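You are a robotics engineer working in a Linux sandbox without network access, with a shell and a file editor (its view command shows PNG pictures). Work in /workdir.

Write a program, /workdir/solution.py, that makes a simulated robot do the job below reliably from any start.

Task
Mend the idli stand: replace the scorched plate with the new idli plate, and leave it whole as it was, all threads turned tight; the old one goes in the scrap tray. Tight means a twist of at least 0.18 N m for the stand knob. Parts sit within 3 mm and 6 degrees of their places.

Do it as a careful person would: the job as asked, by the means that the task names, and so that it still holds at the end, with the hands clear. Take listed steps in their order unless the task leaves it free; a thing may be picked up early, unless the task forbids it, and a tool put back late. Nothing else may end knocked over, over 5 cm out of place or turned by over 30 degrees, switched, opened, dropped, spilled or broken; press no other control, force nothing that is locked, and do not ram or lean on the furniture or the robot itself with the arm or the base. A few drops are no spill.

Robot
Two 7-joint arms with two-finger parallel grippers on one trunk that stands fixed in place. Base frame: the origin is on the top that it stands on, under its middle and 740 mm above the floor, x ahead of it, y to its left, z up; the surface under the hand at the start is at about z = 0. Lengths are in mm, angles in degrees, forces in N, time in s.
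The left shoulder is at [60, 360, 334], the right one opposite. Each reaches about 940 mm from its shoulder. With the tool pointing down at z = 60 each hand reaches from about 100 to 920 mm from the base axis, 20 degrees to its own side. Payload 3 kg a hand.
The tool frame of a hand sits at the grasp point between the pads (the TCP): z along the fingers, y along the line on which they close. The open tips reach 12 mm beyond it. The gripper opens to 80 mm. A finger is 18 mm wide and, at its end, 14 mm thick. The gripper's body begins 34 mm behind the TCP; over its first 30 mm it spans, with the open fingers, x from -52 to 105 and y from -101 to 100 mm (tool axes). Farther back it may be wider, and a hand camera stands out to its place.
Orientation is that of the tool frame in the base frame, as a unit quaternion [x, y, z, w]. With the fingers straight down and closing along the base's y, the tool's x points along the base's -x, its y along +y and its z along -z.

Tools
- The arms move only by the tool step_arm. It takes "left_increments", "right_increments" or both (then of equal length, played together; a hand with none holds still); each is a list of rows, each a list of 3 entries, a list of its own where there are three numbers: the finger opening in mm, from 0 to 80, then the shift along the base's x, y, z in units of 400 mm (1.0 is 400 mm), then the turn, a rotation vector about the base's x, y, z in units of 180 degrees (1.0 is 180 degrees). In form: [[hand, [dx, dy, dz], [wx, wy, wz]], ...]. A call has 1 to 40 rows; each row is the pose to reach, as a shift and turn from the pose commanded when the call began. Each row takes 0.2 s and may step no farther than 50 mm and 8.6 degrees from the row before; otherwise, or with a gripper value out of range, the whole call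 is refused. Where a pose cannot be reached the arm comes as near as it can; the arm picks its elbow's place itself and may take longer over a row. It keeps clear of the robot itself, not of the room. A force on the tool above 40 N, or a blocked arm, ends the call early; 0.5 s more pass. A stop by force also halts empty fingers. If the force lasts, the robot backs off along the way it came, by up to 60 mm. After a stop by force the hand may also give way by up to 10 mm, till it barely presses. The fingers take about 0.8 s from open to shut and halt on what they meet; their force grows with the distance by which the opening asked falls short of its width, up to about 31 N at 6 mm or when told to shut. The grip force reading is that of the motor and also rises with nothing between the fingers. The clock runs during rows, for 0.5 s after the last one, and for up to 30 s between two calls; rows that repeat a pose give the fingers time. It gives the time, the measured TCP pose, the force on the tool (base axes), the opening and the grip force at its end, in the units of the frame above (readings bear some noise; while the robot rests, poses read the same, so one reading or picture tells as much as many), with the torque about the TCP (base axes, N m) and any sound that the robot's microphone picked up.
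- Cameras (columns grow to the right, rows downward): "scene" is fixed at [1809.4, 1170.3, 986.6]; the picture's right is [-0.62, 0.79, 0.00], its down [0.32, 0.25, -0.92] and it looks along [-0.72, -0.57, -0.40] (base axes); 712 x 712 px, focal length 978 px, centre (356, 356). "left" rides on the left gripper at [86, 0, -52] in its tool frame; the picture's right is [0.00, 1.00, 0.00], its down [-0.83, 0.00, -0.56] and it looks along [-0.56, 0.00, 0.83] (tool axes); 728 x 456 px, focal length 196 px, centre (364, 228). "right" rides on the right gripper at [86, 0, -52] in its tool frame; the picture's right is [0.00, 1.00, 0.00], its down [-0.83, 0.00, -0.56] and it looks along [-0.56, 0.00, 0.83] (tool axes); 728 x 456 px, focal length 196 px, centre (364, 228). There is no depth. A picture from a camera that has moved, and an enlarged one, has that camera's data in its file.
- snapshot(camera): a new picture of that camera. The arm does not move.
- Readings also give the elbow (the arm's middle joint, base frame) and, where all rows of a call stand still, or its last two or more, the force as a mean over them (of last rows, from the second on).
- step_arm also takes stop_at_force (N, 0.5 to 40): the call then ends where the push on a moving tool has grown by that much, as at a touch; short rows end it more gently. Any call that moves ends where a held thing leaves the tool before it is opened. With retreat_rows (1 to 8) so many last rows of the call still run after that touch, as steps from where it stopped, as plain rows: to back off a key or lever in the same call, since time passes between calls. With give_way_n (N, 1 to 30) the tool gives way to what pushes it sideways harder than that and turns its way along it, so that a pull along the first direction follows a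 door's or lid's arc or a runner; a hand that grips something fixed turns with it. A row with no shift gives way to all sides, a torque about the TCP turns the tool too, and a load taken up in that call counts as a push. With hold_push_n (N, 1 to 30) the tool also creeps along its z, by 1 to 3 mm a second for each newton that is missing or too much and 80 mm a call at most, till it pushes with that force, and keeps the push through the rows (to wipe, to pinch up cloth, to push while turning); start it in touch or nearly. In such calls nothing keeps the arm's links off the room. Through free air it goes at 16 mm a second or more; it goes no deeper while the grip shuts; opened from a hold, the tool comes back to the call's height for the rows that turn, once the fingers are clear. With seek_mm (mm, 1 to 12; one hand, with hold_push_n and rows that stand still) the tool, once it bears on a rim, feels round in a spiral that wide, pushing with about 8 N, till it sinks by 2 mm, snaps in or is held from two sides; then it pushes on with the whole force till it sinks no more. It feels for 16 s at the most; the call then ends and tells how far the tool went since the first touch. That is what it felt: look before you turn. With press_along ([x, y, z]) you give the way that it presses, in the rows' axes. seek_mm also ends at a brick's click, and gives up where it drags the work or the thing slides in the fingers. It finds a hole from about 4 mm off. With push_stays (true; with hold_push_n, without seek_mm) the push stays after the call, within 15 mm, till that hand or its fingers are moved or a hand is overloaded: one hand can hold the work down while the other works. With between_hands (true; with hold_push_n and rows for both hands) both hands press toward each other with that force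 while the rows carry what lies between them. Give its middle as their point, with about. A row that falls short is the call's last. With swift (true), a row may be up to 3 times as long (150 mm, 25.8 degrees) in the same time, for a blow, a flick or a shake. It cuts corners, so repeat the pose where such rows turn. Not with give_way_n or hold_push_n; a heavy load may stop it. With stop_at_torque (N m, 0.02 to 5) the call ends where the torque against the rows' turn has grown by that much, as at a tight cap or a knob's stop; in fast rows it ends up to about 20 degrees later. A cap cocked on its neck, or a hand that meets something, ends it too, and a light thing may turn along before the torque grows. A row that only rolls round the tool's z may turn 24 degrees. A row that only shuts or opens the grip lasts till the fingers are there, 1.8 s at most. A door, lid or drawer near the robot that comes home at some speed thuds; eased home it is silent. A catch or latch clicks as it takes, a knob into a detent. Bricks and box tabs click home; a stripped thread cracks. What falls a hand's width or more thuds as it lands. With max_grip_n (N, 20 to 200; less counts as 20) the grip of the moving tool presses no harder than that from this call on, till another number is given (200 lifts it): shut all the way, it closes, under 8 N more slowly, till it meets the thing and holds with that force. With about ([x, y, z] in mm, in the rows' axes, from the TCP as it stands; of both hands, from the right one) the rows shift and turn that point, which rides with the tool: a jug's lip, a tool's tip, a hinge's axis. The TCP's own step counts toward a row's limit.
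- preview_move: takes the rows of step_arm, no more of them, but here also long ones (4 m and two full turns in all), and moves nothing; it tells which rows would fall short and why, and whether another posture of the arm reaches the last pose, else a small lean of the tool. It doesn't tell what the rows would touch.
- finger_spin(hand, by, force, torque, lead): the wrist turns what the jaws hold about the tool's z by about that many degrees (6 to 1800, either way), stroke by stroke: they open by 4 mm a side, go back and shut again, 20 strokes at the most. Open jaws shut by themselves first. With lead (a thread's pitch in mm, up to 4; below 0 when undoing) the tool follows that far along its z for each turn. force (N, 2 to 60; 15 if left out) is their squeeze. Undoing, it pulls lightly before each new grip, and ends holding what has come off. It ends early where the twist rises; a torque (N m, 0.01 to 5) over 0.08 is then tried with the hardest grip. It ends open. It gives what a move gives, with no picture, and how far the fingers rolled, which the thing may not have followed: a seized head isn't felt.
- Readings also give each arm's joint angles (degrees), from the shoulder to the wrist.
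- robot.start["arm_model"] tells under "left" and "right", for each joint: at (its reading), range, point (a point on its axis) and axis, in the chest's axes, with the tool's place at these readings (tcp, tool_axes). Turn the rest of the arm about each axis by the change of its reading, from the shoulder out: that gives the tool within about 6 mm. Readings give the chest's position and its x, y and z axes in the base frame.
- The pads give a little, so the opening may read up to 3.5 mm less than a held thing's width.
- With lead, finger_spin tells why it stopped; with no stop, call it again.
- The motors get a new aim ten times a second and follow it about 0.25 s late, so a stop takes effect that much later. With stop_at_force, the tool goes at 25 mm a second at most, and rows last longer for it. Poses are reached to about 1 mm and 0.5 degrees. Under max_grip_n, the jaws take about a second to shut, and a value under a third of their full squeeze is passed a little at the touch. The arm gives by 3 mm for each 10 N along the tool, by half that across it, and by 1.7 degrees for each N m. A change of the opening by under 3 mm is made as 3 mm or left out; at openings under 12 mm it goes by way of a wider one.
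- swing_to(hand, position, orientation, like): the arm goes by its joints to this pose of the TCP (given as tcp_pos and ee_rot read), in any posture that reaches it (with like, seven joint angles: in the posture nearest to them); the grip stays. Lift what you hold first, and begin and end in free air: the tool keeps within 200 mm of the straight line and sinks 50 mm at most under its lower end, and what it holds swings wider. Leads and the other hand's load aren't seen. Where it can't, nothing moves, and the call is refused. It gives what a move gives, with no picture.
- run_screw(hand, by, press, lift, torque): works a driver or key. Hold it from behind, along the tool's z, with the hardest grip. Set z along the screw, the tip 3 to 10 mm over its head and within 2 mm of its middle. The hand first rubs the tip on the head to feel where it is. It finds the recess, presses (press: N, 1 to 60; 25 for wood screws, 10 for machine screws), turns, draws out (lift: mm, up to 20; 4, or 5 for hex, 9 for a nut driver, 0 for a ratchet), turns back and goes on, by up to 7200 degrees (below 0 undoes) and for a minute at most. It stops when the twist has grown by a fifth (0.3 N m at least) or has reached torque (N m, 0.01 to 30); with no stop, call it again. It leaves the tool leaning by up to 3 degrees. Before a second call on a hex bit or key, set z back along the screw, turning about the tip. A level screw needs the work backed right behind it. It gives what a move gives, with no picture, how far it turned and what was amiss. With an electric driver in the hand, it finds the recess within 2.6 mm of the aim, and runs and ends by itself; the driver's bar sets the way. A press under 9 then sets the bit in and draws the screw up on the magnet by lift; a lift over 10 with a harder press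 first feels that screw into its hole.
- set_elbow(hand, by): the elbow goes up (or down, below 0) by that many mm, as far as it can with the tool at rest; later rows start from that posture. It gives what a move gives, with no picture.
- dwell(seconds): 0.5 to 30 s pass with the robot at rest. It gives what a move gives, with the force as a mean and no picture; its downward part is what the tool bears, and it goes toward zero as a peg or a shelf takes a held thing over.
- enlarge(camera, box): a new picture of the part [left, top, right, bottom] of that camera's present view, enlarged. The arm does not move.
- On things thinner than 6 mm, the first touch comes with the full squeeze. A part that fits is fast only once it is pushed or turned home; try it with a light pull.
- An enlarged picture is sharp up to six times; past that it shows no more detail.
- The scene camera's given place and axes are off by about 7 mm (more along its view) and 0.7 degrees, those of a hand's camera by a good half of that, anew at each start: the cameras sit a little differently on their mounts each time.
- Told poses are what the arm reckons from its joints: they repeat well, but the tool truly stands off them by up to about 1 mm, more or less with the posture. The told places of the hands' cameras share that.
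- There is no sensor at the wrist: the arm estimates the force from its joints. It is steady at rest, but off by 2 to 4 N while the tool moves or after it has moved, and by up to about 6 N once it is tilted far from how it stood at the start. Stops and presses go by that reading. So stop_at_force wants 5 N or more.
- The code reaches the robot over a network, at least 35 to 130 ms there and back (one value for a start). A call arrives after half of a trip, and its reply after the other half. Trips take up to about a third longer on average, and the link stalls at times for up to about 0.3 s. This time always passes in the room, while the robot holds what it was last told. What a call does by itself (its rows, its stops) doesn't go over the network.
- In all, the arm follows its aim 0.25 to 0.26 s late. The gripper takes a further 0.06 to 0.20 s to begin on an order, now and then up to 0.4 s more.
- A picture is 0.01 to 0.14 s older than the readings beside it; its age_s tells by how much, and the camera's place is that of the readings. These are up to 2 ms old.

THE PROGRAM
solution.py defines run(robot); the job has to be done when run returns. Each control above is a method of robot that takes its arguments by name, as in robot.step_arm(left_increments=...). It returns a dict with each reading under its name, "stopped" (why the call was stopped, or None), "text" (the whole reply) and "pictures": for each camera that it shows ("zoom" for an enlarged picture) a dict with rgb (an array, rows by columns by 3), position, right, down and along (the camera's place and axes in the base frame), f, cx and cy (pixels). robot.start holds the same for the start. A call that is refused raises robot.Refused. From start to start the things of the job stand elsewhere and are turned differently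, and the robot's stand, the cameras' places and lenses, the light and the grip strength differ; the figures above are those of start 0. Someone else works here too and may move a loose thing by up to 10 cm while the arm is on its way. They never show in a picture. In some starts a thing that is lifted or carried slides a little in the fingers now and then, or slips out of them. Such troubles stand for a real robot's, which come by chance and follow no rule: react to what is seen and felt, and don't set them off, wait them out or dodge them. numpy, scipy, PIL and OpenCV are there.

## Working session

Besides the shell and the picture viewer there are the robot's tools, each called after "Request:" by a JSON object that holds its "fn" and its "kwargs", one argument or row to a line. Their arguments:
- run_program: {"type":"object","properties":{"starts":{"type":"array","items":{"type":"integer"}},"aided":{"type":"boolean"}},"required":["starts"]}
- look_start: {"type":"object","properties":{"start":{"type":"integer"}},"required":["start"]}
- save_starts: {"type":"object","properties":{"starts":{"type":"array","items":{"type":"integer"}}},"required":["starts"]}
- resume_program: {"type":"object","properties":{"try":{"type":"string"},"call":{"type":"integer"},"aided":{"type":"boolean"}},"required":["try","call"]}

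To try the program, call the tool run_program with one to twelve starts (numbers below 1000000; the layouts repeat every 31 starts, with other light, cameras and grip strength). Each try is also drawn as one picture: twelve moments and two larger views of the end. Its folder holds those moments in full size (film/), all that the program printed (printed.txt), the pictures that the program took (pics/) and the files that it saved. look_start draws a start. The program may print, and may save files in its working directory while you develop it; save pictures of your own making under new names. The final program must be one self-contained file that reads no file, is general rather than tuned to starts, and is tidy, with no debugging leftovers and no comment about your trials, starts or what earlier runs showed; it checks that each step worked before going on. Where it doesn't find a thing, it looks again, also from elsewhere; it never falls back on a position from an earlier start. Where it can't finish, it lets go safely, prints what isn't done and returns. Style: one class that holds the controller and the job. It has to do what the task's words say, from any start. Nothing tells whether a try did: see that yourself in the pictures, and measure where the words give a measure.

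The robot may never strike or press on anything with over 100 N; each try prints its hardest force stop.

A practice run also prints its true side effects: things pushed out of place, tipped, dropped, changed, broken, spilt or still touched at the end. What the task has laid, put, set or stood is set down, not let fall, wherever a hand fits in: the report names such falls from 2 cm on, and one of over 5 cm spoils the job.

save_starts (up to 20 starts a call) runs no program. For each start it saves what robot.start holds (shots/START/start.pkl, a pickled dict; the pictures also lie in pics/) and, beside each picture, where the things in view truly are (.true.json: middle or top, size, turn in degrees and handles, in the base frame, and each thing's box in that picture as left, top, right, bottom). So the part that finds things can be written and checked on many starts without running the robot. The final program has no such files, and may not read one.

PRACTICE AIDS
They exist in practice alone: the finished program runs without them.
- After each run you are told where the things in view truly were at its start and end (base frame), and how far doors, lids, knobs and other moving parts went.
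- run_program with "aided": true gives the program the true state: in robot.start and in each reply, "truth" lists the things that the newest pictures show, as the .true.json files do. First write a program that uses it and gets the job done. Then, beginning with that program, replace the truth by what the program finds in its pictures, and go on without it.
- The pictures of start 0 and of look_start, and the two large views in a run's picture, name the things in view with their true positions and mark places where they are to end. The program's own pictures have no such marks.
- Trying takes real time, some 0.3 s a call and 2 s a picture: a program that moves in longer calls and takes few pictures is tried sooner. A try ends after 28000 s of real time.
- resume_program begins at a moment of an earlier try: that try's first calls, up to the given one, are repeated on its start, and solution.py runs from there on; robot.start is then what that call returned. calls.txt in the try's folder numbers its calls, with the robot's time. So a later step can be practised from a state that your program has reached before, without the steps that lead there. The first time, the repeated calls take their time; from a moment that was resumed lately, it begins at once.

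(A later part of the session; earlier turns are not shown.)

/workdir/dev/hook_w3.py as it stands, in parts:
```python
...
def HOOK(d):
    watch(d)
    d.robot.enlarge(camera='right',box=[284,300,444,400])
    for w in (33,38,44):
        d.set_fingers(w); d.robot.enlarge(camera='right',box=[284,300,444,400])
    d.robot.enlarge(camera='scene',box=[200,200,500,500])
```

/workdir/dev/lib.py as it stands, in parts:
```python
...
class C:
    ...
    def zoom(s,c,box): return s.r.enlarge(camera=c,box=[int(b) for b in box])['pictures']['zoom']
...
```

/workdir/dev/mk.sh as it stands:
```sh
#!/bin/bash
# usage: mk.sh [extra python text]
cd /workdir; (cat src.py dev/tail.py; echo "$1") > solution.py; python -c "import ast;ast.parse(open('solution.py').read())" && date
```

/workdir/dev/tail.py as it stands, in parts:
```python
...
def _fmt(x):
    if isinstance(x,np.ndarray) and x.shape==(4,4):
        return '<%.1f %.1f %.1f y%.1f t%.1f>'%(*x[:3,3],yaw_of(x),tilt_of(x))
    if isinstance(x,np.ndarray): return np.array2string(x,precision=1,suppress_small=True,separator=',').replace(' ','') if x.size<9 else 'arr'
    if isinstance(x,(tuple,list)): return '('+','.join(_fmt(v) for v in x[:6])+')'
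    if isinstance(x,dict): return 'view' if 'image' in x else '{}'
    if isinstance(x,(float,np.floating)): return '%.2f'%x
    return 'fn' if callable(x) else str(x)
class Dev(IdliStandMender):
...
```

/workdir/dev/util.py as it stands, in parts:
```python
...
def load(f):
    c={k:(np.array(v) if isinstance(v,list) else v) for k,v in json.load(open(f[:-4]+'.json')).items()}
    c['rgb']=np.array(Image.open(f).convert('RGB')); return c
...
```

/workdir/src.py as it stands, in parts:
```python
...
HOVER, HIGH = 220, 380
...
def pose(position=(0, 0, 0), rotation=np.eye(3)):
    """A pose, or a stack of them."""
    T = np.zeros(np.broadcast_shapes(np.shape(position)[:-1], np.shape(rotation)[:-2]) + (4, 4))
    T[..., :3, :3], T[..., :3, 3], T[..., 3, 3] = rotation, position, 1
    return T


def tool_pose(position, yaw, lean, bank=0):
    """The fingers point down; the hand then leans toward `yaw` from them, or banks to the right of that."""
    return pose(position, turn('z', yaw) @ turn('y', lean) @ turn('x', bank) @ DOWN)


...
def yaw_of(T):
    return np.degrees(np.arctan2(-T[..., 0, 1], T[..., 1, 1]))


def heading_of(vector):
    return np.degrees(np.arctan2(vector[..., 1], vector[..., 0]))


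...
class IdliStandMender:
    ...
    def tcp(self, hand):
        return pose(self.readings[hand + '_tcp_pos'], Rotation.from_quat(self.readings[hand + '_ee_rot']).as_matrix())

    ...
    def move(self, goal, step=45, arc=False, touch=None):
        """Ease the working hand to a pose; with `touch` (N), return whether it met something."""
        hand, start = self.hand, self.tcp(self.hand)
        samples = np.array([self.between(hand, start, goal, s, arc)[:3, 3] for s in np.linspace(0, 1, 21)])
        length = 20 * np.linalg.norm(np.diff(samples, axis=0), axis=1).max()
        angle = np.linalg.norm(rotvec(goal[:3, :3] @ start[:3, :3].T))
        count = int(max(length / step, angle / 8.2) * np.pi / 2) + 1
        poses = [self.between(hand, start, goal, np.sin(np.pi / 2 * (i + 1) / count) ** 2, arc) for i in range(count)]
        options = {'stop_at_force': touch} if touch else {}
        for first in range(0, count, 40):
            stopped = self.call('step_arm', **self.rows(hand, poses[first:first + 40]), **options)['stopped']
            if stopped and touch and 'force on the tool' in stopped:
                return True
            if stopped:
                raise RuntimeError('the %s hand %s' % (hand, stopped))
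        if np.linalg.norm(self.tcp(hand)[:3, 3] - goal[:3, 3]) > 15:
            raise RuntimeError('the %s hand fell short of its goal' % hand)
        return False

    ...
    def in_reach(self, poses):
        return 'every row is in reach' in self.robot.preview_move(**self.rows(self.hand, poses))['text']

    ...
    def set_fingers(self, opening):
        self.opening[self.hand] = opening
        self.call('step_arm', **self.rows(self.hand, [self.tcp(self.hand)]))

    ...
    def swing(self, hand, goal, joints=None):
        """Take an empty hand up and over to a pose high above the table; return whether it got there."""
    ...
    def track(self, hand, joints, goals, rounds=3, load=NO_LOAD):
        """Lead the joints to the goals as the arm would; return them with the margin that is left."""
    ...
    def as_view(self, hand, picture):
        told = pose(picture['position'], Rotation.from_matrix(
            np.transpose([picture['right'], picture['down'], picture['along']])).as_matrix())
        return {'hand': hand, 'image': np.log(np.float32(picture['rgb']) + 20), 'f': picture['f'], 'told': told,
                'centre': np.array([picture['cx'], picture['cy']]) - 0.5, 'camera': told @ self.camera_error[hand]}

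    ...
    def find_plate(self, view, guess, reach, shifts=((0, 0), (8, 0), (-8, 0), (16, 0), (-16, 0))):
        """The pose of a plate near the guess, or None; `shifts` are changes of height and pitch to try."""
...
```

Request:
{"fn": "run_program", "kwargs": {
  "starts": [334,335,336,337,338,339,340,341,342,343,344,345]
}}

```text
start 334: the program ran to its end; ended at 1181 s after 794 calls; force stops 0; side effects: none; picture: runs/069_start334/film.png
truly, at the start (base frame, mm): idli stand foot middle [361.0, 207.0, 82.0], turned -49.0 degrees; idli plate middle [301.0, 394.0, 21.0], turned -80.0 degrees; idli plate middle [361.0, 207.0, 69.0], turned 11.0 degrees; idli plate middle [361.0, 208.0, 99.0], turned -49.0 degrees; idli plate middle [361.0, 208.0, 129.0], turned 11.0 degrees; stand knob middle [361.0, 207.0, 163.0], turned -49.0 degrees; scorched plate middle [361.0, 207.0, 39.0], turned -49.0 degrees; scrap top [208.0, -83.0, 4.0], turned -69.0 degrees; idli stand leaflet middle [617.0, 180.0, 133.0], turned -81.0 degrees
truly, at the end (base frame, mm): idli stand foot middle [364.0, 207.0, 82.0], turned -48.0 degrees; idli plate middle [364.0, 207.0, 39.0], turned -48.0 degrees; idli plate middle [364.0, 207.0, 69.0], turned 11.0 degrees; idli plate middle [364.0, 207.0, 99.0], turned -49.0 degrees; idli plate middle [364.0, 207.0, 129.0], turned 11.0 degrees; stand knob middle [364.0, 207.0, 163.0], turned -4.0 degrees; scorched plate middle [209.0, -84.0, 25.0], turned -40.0 degrees; scrap top [208.0, -83.0, 4.0], turned -69.0 degrees
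Done: the stand is mended, its knob tightened with about 0.40 N m.

start 335: the program ran to its end; ended at 1290 s after 845 calls; force stops 0; side effects: none; picture: runs/069_start335/film.png
truly, at the start (base frame, mm): idli stand foot middle [337.0, 159.0, 82.0], turned -70.0 degrees; idli plate middle [262.0, 356.0, 21.0], turned -85.0 degrees; idli plate middle [337.0, 159.0, 69.0], turned -10.0 degrees; idli plate middle [337.0, 160.0, 99.0], turned -70.0 degrees; idli plate middle [337.0, 160.0, 129.0], turned -10.0 degrees; stand knob middle [337.0, 159.0, 163.0], turned -70.0 degrees; scorched plate middle [337.0, 159.0, 39.0], turned -70.0 degrees; scrap top [228.0, -99.0, 4.0], turned -93.0 degrees; idli stand leaflet middle [632.0, 76.0, 133.0], turned -74.0 degrees; scrap tray middle [228.0, -99.0, 14.0], turned -93.0 degrees
truly, at the end (base frame, mm): idli stand foot middle [337.0, 160.0, 82.0], turned -69.0 degrees; idli plate middle [337.0, 159.0, 39.0], turned 171.0 degrees; idli plate middle [337.0, 159.0, 69.0], turned -9.0 degrees; idli plate middle [337.0, 159.0, 99.0], turned -69.0 degrees; idli plate middle [337.0, 160.0, 129.0], turned -130.0 degrees; stand knob middle [337.0, 160.0, 163.0], turned -29.0 degrees; scorched plate middle [230.0, -99.0, 25.0], turned -46.0 degrees; scrap top [228.0, -99.0, 4.0], turned -93.0 degrees
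restack: the left hand stopped in row 10 (left hand): the held thing left the tool; the commanded pose is now the measured one
restack: the left hand stopped in row 8 (left hand): the held thing left the tool; the commanded pose is now the measured one
Done: the stand is mended, its knob tightened with about 0.44 N m.

start 336: the program ran to its end; ended at 1203 s after 819 calls; force stops 0; side effects: none; picture: runs/069_start336/film.png
truly, at the start (base frame, mm): idli stand foot middle [158.0, 164.0, 82.0], turned -143.0 degrees; idli plate middle [337.0, 288.0, 21.0], turned -107.0 degrees; idli plate middle [158.0, 164.0, 69.0], turned -83.0 degrees; idli plate middle [158.0, 164.0, 99.0], turned -143.0 degrees; idli plate middle [158.0, 163.0, 129.0], turned -83.0 degrees; stand knob middle [158.0, 164.0, 163.0], turned -143.0 degrees; scorched plate middle [158.0, 164.0, 39.0], turned -143.0 degrees; scrap top [295.0, -114.0, 4.0], turned -75.0 degrees; idli stand leaflet middle [591.0, 86.0, 133.0], turned -99.0 degrees; scrap tray middle [295.0, -114.0, 14.0], turned -75.0 degrees
truly, at the end (base frame, mm): idli stand foot middle [158.0, 163.0, 82.0], turned -142.0 degrees; idli plate middle [158.0, 163.0, 39.0], turned -143.0 degrees; idli plate middle [158.0, 163.0, 69.0], turned -83.0 degrees; idli plate middle [157.0, 162.0, 99.0], turned -144.0 degrees; idli plate middle [157.0, 163.0, 129.0], turned -83.0 degrees; stand knob middle [158.0, 163.0, 163.0], turned -103.0 degrees; scorched plate middle [296.0, -116.0, 25.0], turned -138.0 degrees; scrap top [296.0, -117.0, 4.0], turned -75.0 degrees
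unstack: the left hand stopped in row 8 (left hand): the held thing left the tool; the commanded pose is now the measured one
Done: the stand is mended, its knob tightened with about 0.46 N m.

start 337: the program ran to its end; ended at 1182 s after 756 calls; force stops 0; side effects: none; picture: runs/069_start337/film.png
truly, at the start (base frame, mm): idli stand foot middle [225.0, 187.0, 82.0], turned -98.0 degrees; idli plate middle [315.0, 406.0, 21.0], turned -75.0 degrees; idli plate middle [225.0, 187.0, 69.0], turned -38.0 degrees; idli plate middle [225.0, 187.0, 99.0], turned -98.0 degrees; idli plate middle [226.0, 187.0, 129.0], turned -38.0 degrees; stand knob middle [225.0, 187.0, 163.0], turned -98.0 degrees; scorched plate middle [225.0, 187.0, 39.0], turned -98.0 degrees; scrap top [268.0, -116.0, 4.0], turned -95.0 degrees; idli stand leaflet middle [632.0, 131.0, 133.0], turned -103.0 degrees
truly, at the end (base frame, mm): idli stand foot middle [225.0, 189.0, 82.0], turned -97.0 degrees; idli plate middle [226.0, 190.0, 39.0], turned -97.0 degrees; idli plate middle [226.0, 190.0, 69.0], turned -38.0 degrees; idli plate middle [226.0, 189.0, 99.0], turned -98.0 degrees; idli plate middle [226.0, 189.0, 129.0], turned -38.0 degrees; stand knob middle [225.0, 189.0, 163.0], turned -56.0 degrees; scorched plate middle [269.0, -117.0, 25.0], turned -96.0 degrees; scrap top [268.0, -116.0, 4.0], turned -95.0 degrees
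Done: the stand is mended, its knob tightened with about 0.46 N m.

start 338: the program ran to its end; ended at 1115 s after 763 calls; force stops 0; side effects: none; picture: runs/069_start338/film.png
truly, at the start (base frame, mm): idli stand foot middle [311.0, 192.0, 82.0], turned -65.0 degrees; idli plate middle [268.0, 308.0, 28.0], turned -106.0 degrees; idli plate middle [311.0, 193.0, 69.0], turned -5.0 degrees; idli plate middle [311.0, 193.0, 99.0], turned -65.0 degrees; idli plate middle [311.0, 193.0, 129.0], turned -5.0 degrees; stand knob middle [311.0, 192.0, 163.0], turned -65.0 degrees; scorched plate middle [311.0, 192.0, 39.0], turned -65.0 degrees; scrap top [312.0, -195.0, 4.0], turned -79.0 degrees; idli stand leaflet middle [540.0, 167.0, 133.0], turned -94.0 degrees; scrap tray middle [312.0, -195.0, 14.0], turned -79.0 degrees
truly, at the end (base frame, mm): idli stand foot middle [312.0, 193.0, 82.0], turned -66.0 degrees; idli plate middle [312.0, 193.0, 39.0], turned -65.0 degrees; idli plate middle [311.0, 192.0, 69.0], turned -5.0 degrees; idli plate middle [311.0, 192.0, 99.0], turned -65.0 degrees; idli plate middle [311.0, 192.0, 129.0], turned -6.0 degrees; stand knob middle [312.0, 193.0, 163.0], turned -23.0 degrees; scorched plate middle [311.0, -194.0, 25.0], turned -133.0 degrees; scrap top [312.0, -195.0, 4.0], turned -79.0 degrees
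Done: the stand is mended, its knob tightened with about 0.34 N m.

start 339: the program ran to its end; ended at 2158 s after 1641 calls; force stops 0; side effects: none; picture: runs/069_start339/film.png
truly, at the start (base frame, mm): idli stand foot middle [249.0, 239.0, 82.0], turned -38.0 degrees; idli plate middle [226.0, 408.0, 21.0], turned -71.0 degrees; idli plate middle [250.0, 240.0, 69.0], turned 22.0 degrees; idli plate middle [249.0, 240.0, 99.0], turned -38.0 degrees; idli plate middle [250.0, 240.0, 129.0], turned 22.0 degrees; stand knob middle [249.0, 239.0, 163.0], turned -38.0 degrees; scorched plate middle [249.0, 239.0, 39.0], turned -38.0 degrees; scrap top [255.0, -83.0, 4.0], turned -62.0 degrees; idli stand leaflet middle [607.0, 179.0, 133.0], turned -86.0 degrees
truly, at the end (base frame, mm): idli stand foot middle [245.0, 275.0, 82.0], turned -4.0 degrees; idli plate middle [244.0, 276.0, 39.0], turned -5.0 degrees; idli plate middle [244.0, 275.0, 69.0], turned 174.0 degrees; idli plate middle [244.0, 276.0, 99.0], turned -5.0 degrees; idli plate middle [244.0, 276.0, 129.0], turned 55.0 degrees; stand knob middle [245.0, 275.0, 165.0], turned -149.0 degrees; scorched plate middle [255.0, -83.0, 25.0], turned -22.0 degrees; scrap top [255.0, -83.0, 4.0], turned -62.0 degrees
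loosen: the right hand fell short of its goal
unstack: something lies where it meant to set down
unstack: the left hand stopped in row 12 (left hand): the held thing left the tool; the commanded pose is now the measured one
tighten: the fingers missed the knob
tighten: the right hand fell short of its goal
tighten: the right hand fell short of its goal
tighten: the right hand fell short of its goal
tighten: the right hand fell short of its goal
tighten: the right hand fell short of its goal
tighten: the knob does not come tight
tighten: no arm has room to turn the knob
Not done: the knob has not been screwed on tight; the work has not been looked over.

start 340: the program ran to its end; ended at 1192 s after 774 calls; force stops 0; side effects: none; picture: runs/069_start340/film.png
truly, at the start (base frame, mm): idli plate middle [220.0, 276.0, 21.0], turned -87.0 degrees; idli plate middle [64.0, 170.0, 69.0], turned -79.0 degrees; idli plate middle [64.0, 170.0, 99.0], turned -139.0 degrees; idli plate middle [64.0, 170.0, 129.0], turned -79.0 degrees; stand knob middle [64.0, 171.0, 163.0], turned -139.0 degrees; scorched plate middle [64.0, 171.0, 39.0], turned -139.0 degrees; scrap top [259.0, -240.0, 4.0], turned -80.0 degrees; idli stand leaflet middle [599.0, 10.0, 133.0], turned -96.0 degrees
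truly, at the end (base frame, mm): idli stand foot middle [66.0, 172.0, 82.0], turned -138.0 degrees; idli plate middle [66.0, 171.0, 39.0], turned -139.0 degrees; idli plate middle [66.0, 171.0, 69.0], turned -78.0 degrees; idli plate middle [65.0, 171.0, 99.0], turned -139.0 degrees; idli plate middle [65.0, 171.0, 129.0], turned -79.0 degrees; stand knob middle [66.0, 172.0, 163.0], turned -97.0 degrees; scorched plate middle [260.0, -242.0, 25.0], turned -73.0 degrees; scrap top [259.0, -240.0, 4.0], turned -80.0 degrees
Done: the stand is mended, its knob tightened with about 0.54 N m.

start 341: the program ran to its end; ended at 1125 s after 771 calls; force stops 0; side effects: none; picture: runs/069_start341/film.png
truly, at the start (base frame, mm): idli stand foot middle [372.0, -166.0, 82.0], turned 34.0 degrees; idli plate middle [221.0, -155.0, 21.0], turned 91.0 degrees; idli plate middle [372.0, -165.0, 69.0], turned 94.0 degrees; idli plate middle [371.0, -165.0, 99.0], turned 34.0 degrees; idli plate middle [371.0, -165.0, 129.0], turned 94.0 degrees; stand knob middle [372.0, -166.0, 163.0], turned 34.0 degrees; scorched plate middle [372.0, -166.0, 39.0], turned 34.0 degrees; scrap top [196.0, 125.0, 4.0], turned 11.0 degrees
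truly, at the end (base frame, mm): idli stand foot middle [371.0, -166.0, 82.0], turned 36.0 degrees; idli plate middle [371.0, -166.0, 39.0], turned 156.0 degrees; idli plate middle [372.0, -166.0, 69.0], turned 96.0 degrees; idli plate middle [371.0, -166.0, 99.0], turned 35.0 degrees; idli plate middle [371.0, -166.0, 129.0], turned 95.0 degrees; stand knob middle [371.0, -166.0, 163.0], turned 71.0 degrees; scorched plate middle [196.0, 123.0, 25.0], turned 37.0 degrees; scrap top [196.0, 125.0, 4.0], turned 11.0 degrees
Done: the stand is mended, its knob tightened with about 0.34 N m.

start 342: the program ran to its end; ended at 1171 s after 758 calls; force stops 0; side effects: none; picture: runs/069_start342/film.png
truly, at the start (base frame, mm): idli stand foot middle [258.0, 187.0, 82.0], turned -145.0 degrees; idli plate middle [358.0, 203.0, 21.0], turned -153.0 degrees; idli plate middle [259.0, 187.0, 69.0], turned -75.0 degrees; idli plate middle [259.0, 187.0, 99.0], turned -134.0 degrees; idli plate middle [259.0, 187.0, 129.0], turned -73.0 degrees; stand knob middle [258.0, 187.0, 163.0], turned -125.0 degrees; scorched plate middle [258.0, 187.0, 39.0], turned -127.0 degrees; scrap top [237.0, -123.0, 4.0], turned -54.0 degrees; idli stand leaflet middle [651.0, 0.0, 133.0], turned -99.0 degrees
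truly, at the end (base frame, mm): idli stand foot middle [261.0, 188.0, 82.0], turned -142.0 degrees; idli plate middle [260.0, 188.0, 39.0], turned -132.0 degrees; idli plate middle [260.0, 187.0, 69.0], turned -72.0 degrees; idli plate middle [260.0, 188.0, 99.0], turned -133.0 degrees; idli plate middle [260.0, 188.0, 129.0], turned -73.0 degrees; stand knob middle [261.0, 188.0, 163.0], turned -85.0 degrees; scorched plate middle [236.0, -122.0, 25.0], turned -124.0 degrees; scrap top [237.0, -123.0, 4.0], turned -54.0 degrees
Done: the stand is mended, its knob tightened with about 0.34 N m.

start 343: the program ran to its end; ended at 1343 s after 860 calls; force stops 0; side effects: none; picture: runs/069_start343/film.png
truly, at the start (base frame, mm): idli stand foot middle [322.0, -223.0, 82.0], turned 70.0 degrees; idli plate middle [260.0, -318.0, 24.0], turned 115.0 degrees; idli plate middle [321.0, -223.0, 69.0], turned 130.0 degrees; idli plate middle [322.0, -223.0, 99.0], turned 70.0 degrees; idli plate middle [322.0, -222.0, 129.0], turned 130.0 degrees; stand knob middle [322.0, -223.0, 163.0], turned 70.0 degrees; scorched plate middle [321.0, -223.0, 39.0], turned 69.0 degrees; scrap top [188.0, 70.0, 4.0], turned 88.0 degrees
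truly, at the end (base frame, mm): idli stand foot middle [323.0, -223.0, 82.0], turned 71.0 degrees; idli plate middle [323.0, -222.0, 39.0], turned 71.0 degrees; idli plate middle [323.0, -222.0, 69.0], turned 131.0 degrees; idli plate middle [323.0, -222.0, 99.0], turned 70.0 degrees; idli plate middle [323.0, -222.0, 129.0], turned 130.0 degrees; stand knob middle [323.0, -223.0, 163.0], turned 114.0 degrees; scorched plate middle [186.0, 71.0, 25.0], turned 15.0 degrees; scrap top [188.0, 70.0, 4.0], turned 88.0 degrees
restack: the right hand stopped in row 9 (right hand): the held thing left the tool; the commanded pose is now the measured one
put knob on: the fingers missed the knob
Done: the stand is mended, its knob tightened with about 0.40 N m.

start 344: the program ran to its end; ended at 1182 s after 791 calls; force stops 0; side effects: none; picture: runs/069_start344/film.png
truly, at the start (base frame, mm): idli stand foot middle [369.0, 231.0, 82.0], turned -36.0 degrees; idli plate middle [245.0, 368.0, 21.0], turned -78.0 degrees; idli plate middle [369.0, 232.0, 69.0], turned 24.0 degrees; idli plate middle [369.0, 232.0, 99.0], turned -36.0 degrees; idli plate middle [369.0, 232.0, 129.0], turned 24.0 degrees; stand knob middle [369.0, 231.0, 163.0], turned -36.0 degrees; scorched plate middle [369.0, 231.0, 39.0], turned -36.0 degrees; scrap top [270.0, -13.0, 4.0], turned -89.0 degrees; idli stand leaflet middle [660.0, 242.0, 133.0], turned -86.0 degrees
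truly, at the end (base frame, mm): idli stand foot middle [369.0, 233.0, 82.0], turned -33.0 degrees; idli plate middle [369.0, 233.0, 39.0], turned -34.0 degrees; idli plate middle [369.0, 233.0, 69.0], turned 25.0 degrees; idli plate middle [369.0, 233.0, 99.0], turned -35.0 degrees; idli plate middle [369.0, 232.0, 129.0], turned 25.0 degrees; stand knob middle [369.0, 233.0, 163.0], turned 10.0 degrees; scorched plate middle [271.0, -14.0, 25.0], turned -23.0 degrees; scrap top [270.0, -13.0, 4.0], turned -89.0 degrees
Done: the stand is mended, its knob tightened with about 0.41 N m.

start 345: the program ran to its end; ended at 1142 s after 788 calls; force stops 0; side effects: none; picture: runs/069_start345/film.png
truly, at the start (base frame, mm): idli stand foot middle [132.0, -186.0, 82.0], turned -95.0 degrees; idli plate middle [252.0, -2.0, 21.0], turned -107.0 degrees; idli plate middle [132.0, -186.0, 69.0], turned -36.0 degrees; idli plate middle [132.0, -185.0, 99.0], turned -95.0 degrees; idli plate middle [133.0, -186.0, 129.0], turned -35.0 degrees; stand knob middle [132.0, -186.0, 163.0], turned -95.0 degrees; scorched plate middle [132.0, -186.0, 39.0], turned -95.0 degrees; scrap top [311.0, -436.0, 4.0], turned -119.0 degrees; idli stand leaflet middle [648.0, -247.0, 133.0], turned -83.0 degrees; scrap tray middle [311.0, -436.0, 14.0], turned -119.0 degrees
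truly, at the end (base frame, mm): idli stand foot middle [132.0, -186.0, 82.0], turned -94.0 degrees; idli plate middle [132.0, -186.0, 39.0], turned -94.0 degrees; idli plate middle [132.0, -186.0, 69.0], turned -35.0 degrees; idli plate middle [132.0, -186.0, 99.0], turned -95.0 degrees; idli plate middle [132.0, -187.0, 129.0], turned -35.0 degrees; stand knob middle [132.0, -186.0, 163.0], turned -37.0 degrees; scorched plate middle [312.0, -436.0, 25.0], turned -120.0 degrees; scrap top [311.0, -436.0, 4.0], turned -119.0 degrees
Done: the stand is mended, its knob tightened with about 0.48 N m.
```

```bash
cd /workdir && cmp src.py solution.py && awk '{print $1,$4}' runs/069_start339/calls.txt | sed -n '68,135p' | tr '\n' ';' | sed 's/step_arm/s/g; s/dwell/d/g; s/preview_move/pv/g'; echo; awk '$4=="swing_to"||$4=="snapshot"{printf "%s %s %s;", $1,$2,substr($4,1,2)}' runs/069_start339/calls.txt | cut -c1-2600
```

```text
68 pv;69 s;70 swing_to;71 d;72 enlarge;73 swing_to;74 s;75 s;76 swing_to;77 pv;78 s;79 d;80 enlarge;81 s;82 d;83 s;84 d;85 s;86 d;87 s;88 s;89 s;90 s;91 s;92 s;93 s;94 enlarge;95 s;96 enlarge;97 s;98 enlarge;99 s;100 s;101 s;102 s;103 s;104 s;105 pv;106 pv;107 s;108 s;109 s;110 d;111 pv;112 s;113 swing_to;114 s;115 s;116 swing_to;117 d;118 enlarge;119 swing_to;120 s;121 s;122 swing_to;123 pv;124 s;125 d;126 enlarge;127 s;128 d;129 s;130 d;131 s;132 d;133 s;134 s;135 s;
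3 4.4 sw;5 9.9 sw;6 9.9 sn;7 13.1 sw;10 23.2 sw;11 23.3 sn;12 26.4 sw;15 35.2 sw;16 35.3 sn;17 37.0 sw;20 45.8 sw;21 45.8 sn;22 52.7 sw;25 57.3 sw;28 61.6 sw;34 69.0 sw;40 78.7 sw;46 88.3 sw;49 98.6 sw;52 102.2 sw;58 109.3 sw;64 116.8 sw;70 127.0 sw;73 130.7 sw;76 142.2 sw;113 186.0 sw;116 196.3 sw;119 200.9 sw;122 212.6 sw;244 383.6 sw;276 432.7 sw;279 441.7 sw;312 494.2 sw;345 550.0 sw;356 560.6 sw;359 566.2 sw;392 623.4 sw;396 626.3 sn;417 654.1 sw;420 657.7 sw;424 660.6 sn;448 711.0 sw;451 720.9 sw;488 787.6 sw;532 851.5 sw;575 915.8 sw;578 926.0 sw;604 953.3 sw;644 1004.5 sw;687 1057.4 sw;690 1069.6 sw;737 1119.1 sw;845 1202.7 sw;846 1205.6 sw;849 1215.8 sw;852 1220.6 sw;855 1232.7 sw;901 1289.3 sw;904 1299.6 sw;907 1304.2 sw;910 1315.9 sw;1004 1419.9 sw;1007 1430.1 sw;1010 1434.8 sw;1013 1446.6 sw;1016 1448.8 sw;1124 1569.3 sw;1127 1579.5 sw;1130 1584.0 sw;1133 1596.2 sw;1136 1598.4 sw;1243 1717.3 sw;1246 1727.5 sw;1249 1732.2 sw;1252 1744.5 sw;1255 1746.8 sw;1258 1748.4 sw;1366 1865.8 sw;1369 1873.1 sw;1372 1883.5 sw;1373 1883.5 sn;1374 1886.1 sw;1377 1890.6 sw;1380 1902.4 sw;1383 1904.0 sw;1386 1905.9 sw;1389 1908.5 sw;1392 1910.1 sw;1395 1911.6 sw;1398 1913.7 sw;1401 1915.3 sw;1404 1919.1 sw;1407 1924.1 sw;1410 1927.5 sw;1411 1929.1 sw;1412 1932.3 sw;1415 1933.5 sw;1518 2051.3 sw;1521 2056.8 sw;1524 2059.5 sw;1527 2060.7 sw;1530 2062.2 sw;1533 2064.1 sw;1536 2065.8 sw;1539 2067.9 sw;1542 2071.6 sw;1545 2076.6 sw;1548 2079.4 sw;1549 2080.2 sw;1550 2083.4 sw;1553 2084.6 sw;1556 2085.8 sw;1559 2087.8 sw;1562 2090.0 sw;1565 2092.6 sw;1568 2095.5 sw;1571 2096.7 sw;1574 2099.7 sw;1577 2100.8 sw;1580 2106.2 sw;1583 2111.3 sw;1586 2114.7 sw;1587 2119.1 sw;1590 2120.3 sw;1593 2121.4 sw;1596 2122.7 sw;1599 2123.9 sw;1602 2125.0 sw;1605 2128.0 sw;1608 2133.0 sw;1611 2134.6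 sw;1614 2137.3 sw;1617 2140.9 sw;1620 2143.1 sw;1623 2148.7 sw;1628 2154.1 sw;
```

View /workdir/runs/069_start339/film.png

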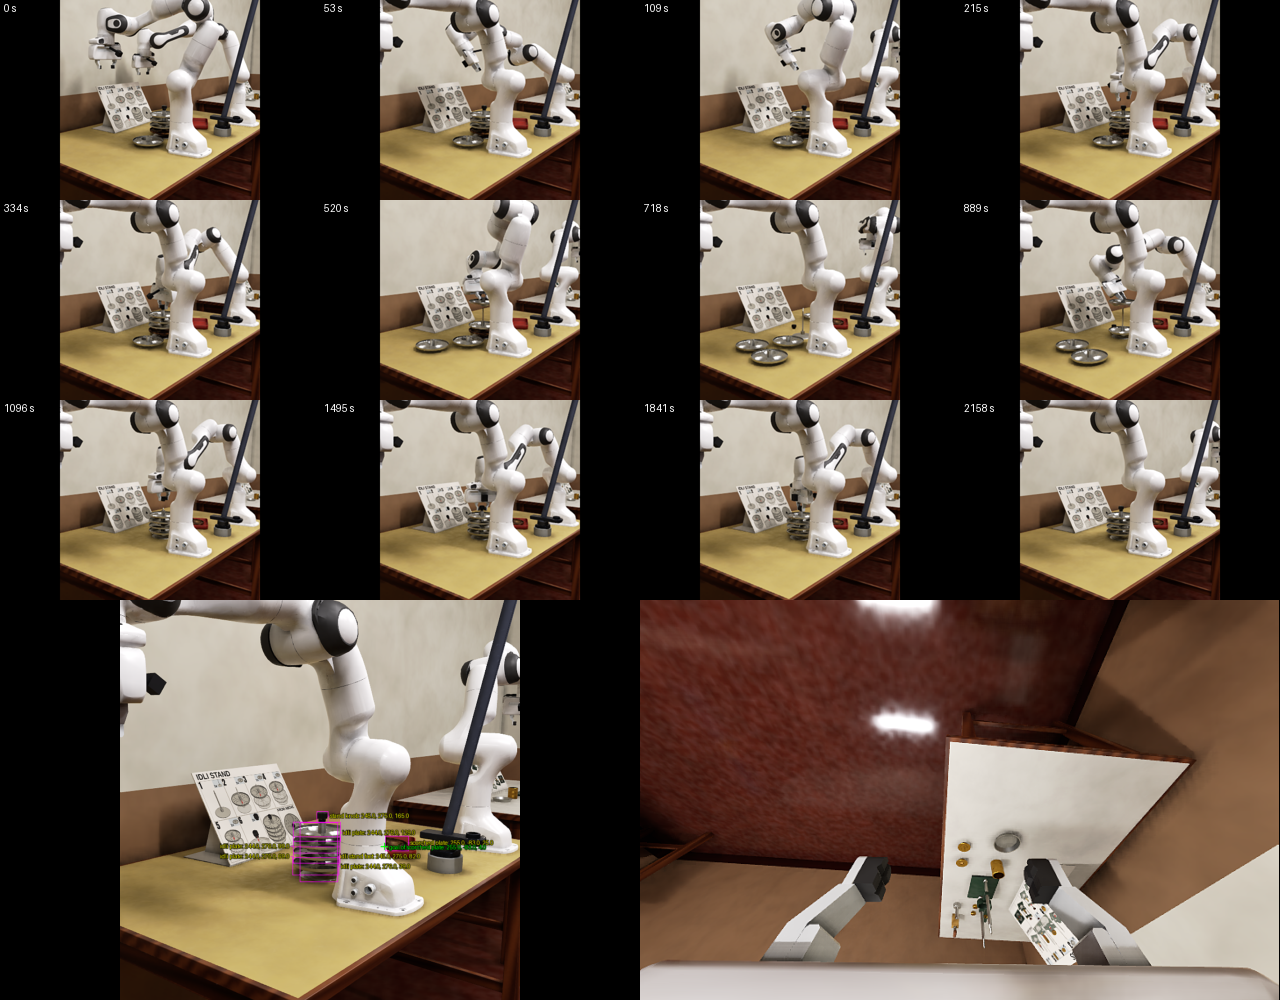

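```bash
cd /workdir && ls runs/*start{29,60,91,122,153,215}/start.pkl 2>/dev/null | head -3; ls shots | tr '\n' ' ' | cut -c1-200; cat > dev/hook_bare.py <<'E'
def run(robot):
    now=dict(robot.start); robot.start=pickle.load(open('/workdir/shots/339/start.pkl','rb'))
    d=Dev(robot); d.readings.update(now); d.hand='right'; d.opening['right']=0
    call=d.call
    def c(control,**k):
        r=call(control,**k)
        print('W',control,_fmt(d.tcp(d.hand)),np.round(d.readings[d.hand+'_joint angles']).astype(int),d.readings[d.hand+'_elbow'],d.readings[d.hand+'_wrist_force'],d.readings[d.hand+'_gripper_width'],[l[:170] for l in r['text'].split('\n') if 'short' in l or 'reach' in l or 'stopped' in l])
        return r
    d.call=c
    d.call('dwell',seconds=0.5)
    try: HOOK(d)
    except RuntimeError as e: print('ERR',e)
E
dev/mk.sh "$(cat dev/hook_bare.py)
def HOOK(d):
    T=d.tcp('right'); d.screwed=2010
    d.leave_tight_knob(); d.set_fingers(48)
    for i in range(5): d.roll(30,22)
    d.move(at_height(d.tcp('right'),167),12)
"
```

```text
runs/037_start91/start.pkl
0 1 10 1000 11 12 13 14 15 16 17 18 19 2 20 21 22 23 24 25 26 27 28 29 3 30 31 32 33 4 44 46 48 5 5013 59 6 7 75 8 9 
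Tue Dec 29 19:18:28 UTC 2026
```

Request:
{"fn": "save_starts", "kwargs": {
  "starts": [339]
}}

```text
shots/339: start.pkl, pics/000_scene.true.json, pics/000_right.true.json, pics/000_left.true.json
```

Request:
{"fn": "resume_program", "kwargs": {
  "try": "069_start339",
  "call": 98,
  "aided": true
}}

```text
start 339: the program ran to its end; ended at 176 s after 10 calls; force stops 0; side effects: none; picture: runs/071_start339/film.png
truly, at the start (base frame, mm): idli stand foot middle [249.0, 239.0, 82.0], turned -38.0 degrees; idli plate middle [226.0, 408.0, 21.0], turned -71.0 degrees; idli plate middle [250.0, 240.0, 69.0], turned 22.0 degrees; idli plate middle [249.0, 240.0, 99.0], turned -38.0 degrees; idli plate middle [250.0, 240.0, 129.0], turned 22.0 degrees; stand knob middle [249.0, 239.0, 163.0], turned -38.0 degrees; scorched plate middle [249.0, 239.0, 39.0], turned -38.0 degrees; scrap top [255.0, -83.0, 4.0], turned -62.0 degrees; idli stand leaflet middle [607.0, 179.0, 133.0], turned -86.0 degrees
truly, at the end (base frame, mm): idli stand foot middle [252.0, 243.0, 82.0], turned -34.0 degrees; idli plate middle [226.0, 408.0, 21.0], turned -71.0 degrees; idli plate middle [252.0, 243.0, 69.0], turned 26.0 degrees; idli plate middle [252.0, 244.0, 99.0], turned -34.0 degrees; idli plate middle [252.0, 244.0, 129.0], turned 26.0 degrees; stand knob middle [252.0, 243.0, 163.0], turned 111.0 degrees; scorched plate middle [252.0, 243.0, 39.0], turned -34.0 degrees; scrap top [255.0, -83.0, 4.0], turned -62.0 degrees; scrap tray middle [255.0, -83.0, 14.0], turned -62.0 degrees; idli stand leaflet middle [607.0, 179.0, 133.0], turned -86.0 degrees
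W dwell <251.9 243.1 167.5 y-105.0 t178.5> [  52   27   22  109  -14   45 -174] [167.1, -174.1, 581.1] [3.5, -7.3, 23.8] 28.5 []
W step_arm <252.1 242.4 167.4 y-105.0 t178.5> [  51   27   22  110  -14   44 -174] [166.9, -175.0, 581.2] [-0.2, 0.1, 0.3] 35.5 []
W step_arm <249.1 241.9 184.2 y-104.9 t179.1> [  51   26   23  109  -13   47 -174] [162.9, -181.0, 586.9] [0.2, 0.0, -1.0] 35.5 []
W step_arm <249.1 241.9 184.1 y-104.9 t179.2> [  51   26   23  109  -13   47 -174] [162.9, -181.0, 586.9] [0.1, 0.0, -1.1] 47.5 []
W step_arm <248.9 241.4 184.8 y-109.8 t179.2> [  52   25   23  109  -13   47 -169] [162.0, -180.2, 587.3] [0.4, 0.8, -0.1] 47.5 ['right hand out of reach, approached as far as the arm can: row 1 (row 1: the arm would meet the other arm; short by 0.0 mm and 10.0 degrees)']
W step_arm <248.8 241.5 184.7 y-109.7 t179.2> [  52   25   23  109  -13   47 -169] [162.0, -180.2, 587.3] [0.4, 0.8, -0.1] 47.5 ['right hand out of reach, approached as far as the arm can: row 1 (row 1: the arm would meet the other arm; short by 0.0 mm and 15.0 degrees)']
W step_arm <248.8 241.5 184.7 y-109.7 t179.2> [  52   25   23  109  -13   47 -169] [162.0, -180.2, 587.3] [0.4, 0.8, -0.1] 47.5 ['right hand out of reach, approached as far as the arm can: row 1 (row 1: the arm would meet the other arm; short by 0.0 mm and 15.0 degrees)']
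W step_arm <248.8 241.5 184.7 y-109.7 t179.2> [  52   25   23  109  -13   47 -169] [162.0, -180.2, 587.3] [0.4, 0.8, -0.2] 47.5 ['right hand out of reach, approached as far as the arm can: row 1 (row 1: the arm would meet the other arm; short by 0.0 mm and 15.0 degrees)']
W step_arm <248.8 241.5 184.7 y-109.7 t179.2> [  52   25   23  109  -13   47 -169] [162.0, -180.2, 587.3] [0.5, 0.9, -0.1] 47.5 ['right hand out of reach, approached as far as the arm can: row 1 (row 1: the arm would meet the other arm; short by 0.0 mm and 15.0 degrees)']
W step_arm <249.1 241.8 166.4 y-109.7 t179.2> [  52   27   22  109  -14   45 -169] [167.1, -174.0, 580.1] [-1.1, -0.5, 1.5] 47.5 []
```

```bash
cd /workdir && cp src.py solution.py
```

```text
(no output)
```

```bash
cd /workdir && cat > dev/trace.py <<'E'
import sys,glob,json,pickle,cv2,numpy as np
sys.path.insert(0,'/workdir')
from src import *
class R: start=pickle.load(open('/workdir/shots/339/start.pkl','rb'))
d=IdliStandMender(R)
guess=pose((250,243,108)); last=None
for f in sorted(glob.glob('runs/069_start339/pics/*zoom.png'),key=lambda f:int(f.split('/')[-1].split('_')[0])):
    n=int(f.split('/')[-1].split('_')[0])
    if n<int(sys.argv[1]) or n>int(sys.argv[2]): continue
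    j=json.load(open(f[:-3]+'json')); j['rgb']=cv2.imread(f)[...,::-1]
    v=d.as_view('right',j); T=d.find_plate(v,guess,45,((0,0),))
    c=v['camera']
    if T is not None: guess=pose((*T[:2,3],108))
    print(n,'cam',c[:3,3].round().astype(int),'yaw',int(heading_of(c[:,0]))-90,'' if T is None else (T[:2,3].round().astype(int).tolist(),int(yaw_of(T))%120),end=' | ')
E
python dev/trace.py 735 1250 2>&1 | sed 's/cam //g; s/yaw /y/g; s/  */ /g' | cut -c1-5200
```

```text
741 [222 266 316] y-32 ([248, 253], 75) | 751 [331 228 272] y-195 ([246, 251], 74) | 754 [471 131 272] y-195 | 757 [474 129 159] y-195 | 774 [331 229 248] y-194 ([247, 252], 74) | 775 [331 229 248] y-194 ([246, 252], 74) | 785 [333 268 225] y-170 | 799 [334 252 272] y-179 ([246, 254], 87) | 813 [198 186 224] y54 ([248, 257], 86) | 819 [202 328 216] y-58 ([247, 254], 86) | 825 [201 327 216] y-58 ([246, 253], 86) | 832 [201 327 216] y-58 ([246, 253], 86) | 838 [202 327 216] y-58 ([246, 253], 86) | 844 [202 327 216] y-58 ([246, 254], 86) | 850 [202 327 217] y-58 ([246, 254], 86) | 856 [202 327 216] y-58 ([246, 254], 86) | 862 [202 327 213] y-58 ([246, 254], 86) | 868 [202 327 212] y-59 ([246, 254], 86) | 874 [202 327 212] y-59 ([246, 254], 86) | 911 [245 255 471] y-30 ([248, 258], 87) | 919 [334 256 271] y-180 ([246, 257], 86) | 933 [270 175 219] y-255 ([247, 261], 85) | 939 [270 176 217] y-255 ([248, 261], 86) | 945 [269 176 218] y-255 ([248, 260], 85) | 967 [247 260 471] y-30 ([247, 261], 87) | 975 [333 258 272] y-180 ([246, 260], 86) | 989 [317 313 218] y-142 ([244, 260], 85) | 993 [323 304 219] y-150 ([244, 261], 85) | 997 [328 295 218] y-157 ([244, 262], 85) | 1001 [331 284 218] y-165 ([244, 262], 85) | 1006 [334 272 218] y-172 ([244, 262], 85) | 1010 [334 261 218] y-180 ([244, 263], 85) | 1014 [333 250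 218] y-187 ([244, 264], 85) | 1018 [331 239 218] y-194 ([244, 264], 85) | 1022 [327 228 218] y-202 ([243, 265], 85) | 1026 [322 218 217] y-210 ([244, 265], 84) | 1030 [316 209 217] y-217 ([244, 265], 84) | 1034 [308 201 217] y-225 ([244, 266], 84) | 1038 [299 194 216] y-232 ([244, 266], 84) | 1042 [290 187 216] y-239 ([245, 266], 84) | 1046 [280 182 216] y-247 ([245, 266], 84) | 1050 [269 178 216] y-255 ([245, 266], 84) | 1072 [245 266 471] y-31 ([245, 267], 85) | 1083 [287 189 272] y-240 ([244, 266], 84) | 1099 [330 278 218] y-172 ([243, 268], 84) | 1103 [331 267 218] y-180 ([243, 269], 84) | 1107 [330 256 218] y-187 ([243, 269], 84) | 1111 [328 245 217] y-194 ([244, 269], 84) | 1115 [324 234 217] y-202 ([244, 269], 84) | 1119 [319 224 217] y-209 ([244, 270], 84) | 1124 [313 215 217] y-217 ([244, 270], 84) | 1128 [306 206 216] y-225 ([245, 270], 83) | 1132 [298 199 216] y-232 ([245, 270], 84) | 1136 [288 192 216] y-240 ([245, 270], 83) | 1140 [279 188 216] y-247 ([245, 269], 84) | 1144 [268 184 215] y-255 ([246, 269], 84) | 1148 [257 181 215] y-262 ([246, 269], 84) | 1152 [246 180 215] y-269 ([246, 269], 84) | 1156 [235 181 214] y82 ([246, 269], 84) | 1160 [224 183 215] y74 ([246, 269], 84) | 1164 [213 187 215] y67 ([246, 269], 84) | 1168 [203 192 215] y59 ([246, 269], 84) | 1172 [194 198 215] y52 ([246, 268], 84) | 1176 [186 205 216] y45 ([246, 268], 84) | 1194 [245 268 471] y-31 ([244, 270], 84) | 1205 [287 193 272] y-240 ([244, 269], 83) | 1220 [330 280 218] y-172 ([243, 271], 84) | 1224 [330 270 218] y-180 ([243, 272], 84) | 1228 [330 258 218] y-187 ([243, 272], 84) | 1232 [327 248 217] y-195 ([243, 273], 83) | 1236 [324 237 217] y-202 ([243, 273], 84) | 1240 [319 227 217] y-210 ([244, 273], 83) | 1244 [313 218 216] y-217 ([244, 273], 84) | 1248 [305 209 216] y-225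 ([244, 273], 84) | 
```

```bash
cd /workdir && cat > dev/hook_map.py <<'E'
def HOOK(d):
    d.call=lambda control,**k: IdliStandMender.call(d,control,**k)
    d.set_fingers(80); d.move(tool_pose((300,180,230),-105,0))
    for y0 in (-90,-180,90,0):
        d.swing('right',tool_pose((330,130,HIGH),y0,0))
        for xy in ((249,239),(245,275),(215,290),(150,200)):
            for z in (167,196,220,380):
                out=''
                for yaw in range(y0-45,y0+45,15):
                    T=tool_pose((*xy,z),yaw,0)
                    ok=d.in_reach([tool_pose((330,130,z),yaw,0),T])
                    j,m=d.track('right',np.array([d.readings['right_joint angles']],float),T[None],25)
                    out+='%d,%d,%d,%d,%d,%d;'%(*xy,z,yaw,ok,m[0])
                print(out,file=open('map.txt','a'))
E
dev/mk.sh "$(cat dev/hook_bare.py dev/hook_map.py)"
```

```text
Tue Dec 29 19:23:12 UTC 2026
```

Request:
{"fn": "resume_program", "kwargs": {
  "try": "069_start339",
  "call": 98,
  "aided": true
}}

```text
start 339: the program ran to its end; ended at 202 s after 393 calls; force stops 0; side effects: none; picture: runs/072_start339/film.png
truly, at the start (base frame, mm): idli stand foot middle [249.0, 239.0, 82.0], turned -38.0 degrees; idli plate middle [226.0, 408.0, 21.0], turned -71.0 degrees; idli plate middle [250.0, 240.0, 69.0], turned 22.0 degrees; idli plate middle [249.0, 240.0, 99.0], turned -38.0 degrees; idli plate middle [250.0, 240.0, 129.0], turned 22.0 degrees; stand knob middle [249.0, 239.0, 163.0], turned -38.0 degrees; scorched plate middle [249.0, 239.0, 39.0], turned -38.0 degrees; scrap top [255.0, -83.0, 4.0], turned -62.0 degrees; idli stand leaflet middle [607.0, 179.0, 133.0], turned -86.0 degrees
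truly, at the end (base frame, mm): idli stand foot middle [252.0, 243.0, 82.0], turned -34.0 degrees; idli plate middle [226.0, 408.0, 21.0], turned -71.0 degrees; idli plate middle [252.0, 243.0, 69.0], turned 26.0 degrees; idli plate middle [252.0, 244.0, 99.0], turned -34.0 degrees; idli plate middle [252.0, 244.0, 129.0], turned 26.0 degrees; stand knob middle [252.0, 243.0, 163.0], turned 111.0 degrees; scorched plate middle [252.0, 243.0, 39.0], turned -34.0 degrees; scrap top [255.0, -83.0, 4.0], turned -62.0 degrees; idli stand leaflet middle [607.0, 179.0, 133.0], turned -86.0 degrees; scrap tray middle [255.0, -83.0, 14.0], turned -62.0 degrees
W dwell <251.7 243.0 167.5 y-105.0 t178.5> [  52   27   22  109  -14   45 -174] [167.0, -174.1, 581.0] [3.5, -7.3, 23.8] 28.5 []
```

```bash
cd /workdir && cp src.py solution.py && python - <<'E'
import glob,collections
f=sorted(glob.glob('runs/*_start339/map.txt'))[-1]
t=collections.defaultdict(dict)
for l in open(f):
    for c in l.strip().strip(';').split(';'):
        x,y,z,yaw,ok,m=map(int,c.split(',')); t[x,y,z][yaw]=(ok,m)
ys=sorted(next(iter(t.values()))); print(' '*15,' '.join('%4d'%y for y in ys))
for k in sorted(t): print(k,' '.join(('%3d'%t[k][y][1])+('.' if t[k][y][0] else 'X') for y in ys))
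E
```

```text
                -225 -210 -195 -180 -165 -150 -135 -120 -105  -90  -75  -60  -45  -30  -15    0   15   30   45   60   75   90  105  120
(150, 200, 167)  20.  20.  17.  10.   7.   7.  11.  17.  18.   7.   1.   1. -99. -99.  17.  10.   7.   7.  11.  17.  20.  20.  20.  20.
(150, 200, 196)  20.  20X  16X  10X   7X   7X  11X  17.  13.   7.   1.   0. -99.   0.  16X  10X   7X   7X  11.  17.  20.  20.  20.  20.
(150, 200, 220)  21.  15X   8X   4X   3X   5X  10X  15.   6.   0X  -1X -99. -99.   3.   8X   4X   3X   5X  10.  17.  21.  21.  21.  21.
(150, 200, 380)  33.  22.  16.  12.  11.  13.  17.  23.  18.  13.  12. -99. -99.  21.  16.  12.  11.  13.  17.  23.  36.  35.  34.  36.
(215, 290, 167)   0X   0X   0X   0X   0X   0X  -2X  -5X  -3X   0X   0X   0X -99X -11X  -8X   0X   0X   0X  -2X  -5X  -3X   0X   0X   0X
(215, 290, 196)   0X   0X   0X   0X   0X   0X  -2X  -5X  -3X   0X   0X   0X -99X -11X  -8X   0X   0X   0X  -2X  -5X  -3X   0X   0X   0X
(215, 290, 220)   0X   0X   0X   0X   0X  -7X -10X -11X  -8X  -2X   0X -99X -99X -14X -10X  -2X   0X  -7X -10X -11X  -8X  -2X   0X   0X
(215, 290, 380)  14.  14.  15.  14X   7X   2X   0X  -1X   1X   5X  12X -99X -99X   3X   6X  12X   7X   2X   0X  -1X   1X   5X  12X  16.
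(245, 275, 167)  16.  16.  16.  16.  16.  16X  13X  11X  12X  16X  16. -99. -99.   5.   7.  15.  16.  16.  13.  11X  12.  16.  16.  16.
(245, 275, 196)  15.  15.  15.  15.  15X  12X   9X   8X  10X  15X  15X -99. -99.   4.   7.  14.  15.  12X   9X   8X  10X  15.  15.  15.
(245, 275, 220)  17.  17.  17.  17.  11X   5X   0X   0X   2X   7X  12X -99X -99X  -5X  -1X   6.  11.   5X   0X   0X   2X   7X  15.  17.
(245, 275, 380)  28.  27.  29.  26.  18.  12.   9X   8X  10X  15.  14. -99. -99.   9.  12.  19.  18.  12.   9X   8X  10X  15.  21.  31.
(249, 239, 167)  32.  32.  32.  32.  32.  28.  22.  22.  26.  32.  22. -99. -99.  16.  22.  32.  32.  28.  22.  22.  26.  32.  32.  32.
(249, 239, 196)  31.  31.  31.  31.  24.  19X  17.  18X  22X  31.  18. -99. -99.  13.  19.  31.  24.  19.  17X  18.  22.  31.  31.  31.
(249, 239, 220)  31.  32.  34.  25.  17X  12X  10X  11X  15X  22.  15. -99. -99.   6.  12.  22.  17.  12X  10X  11X  15.  22.  34.  33.
(249, 239, 380)  45.  45.  45.  36.  24.  19.  17.  18.  22.  31.   4. -99. -99.  18.  24.  36.  24.  19.  17.  18.  22.  31.  45.  45.
```

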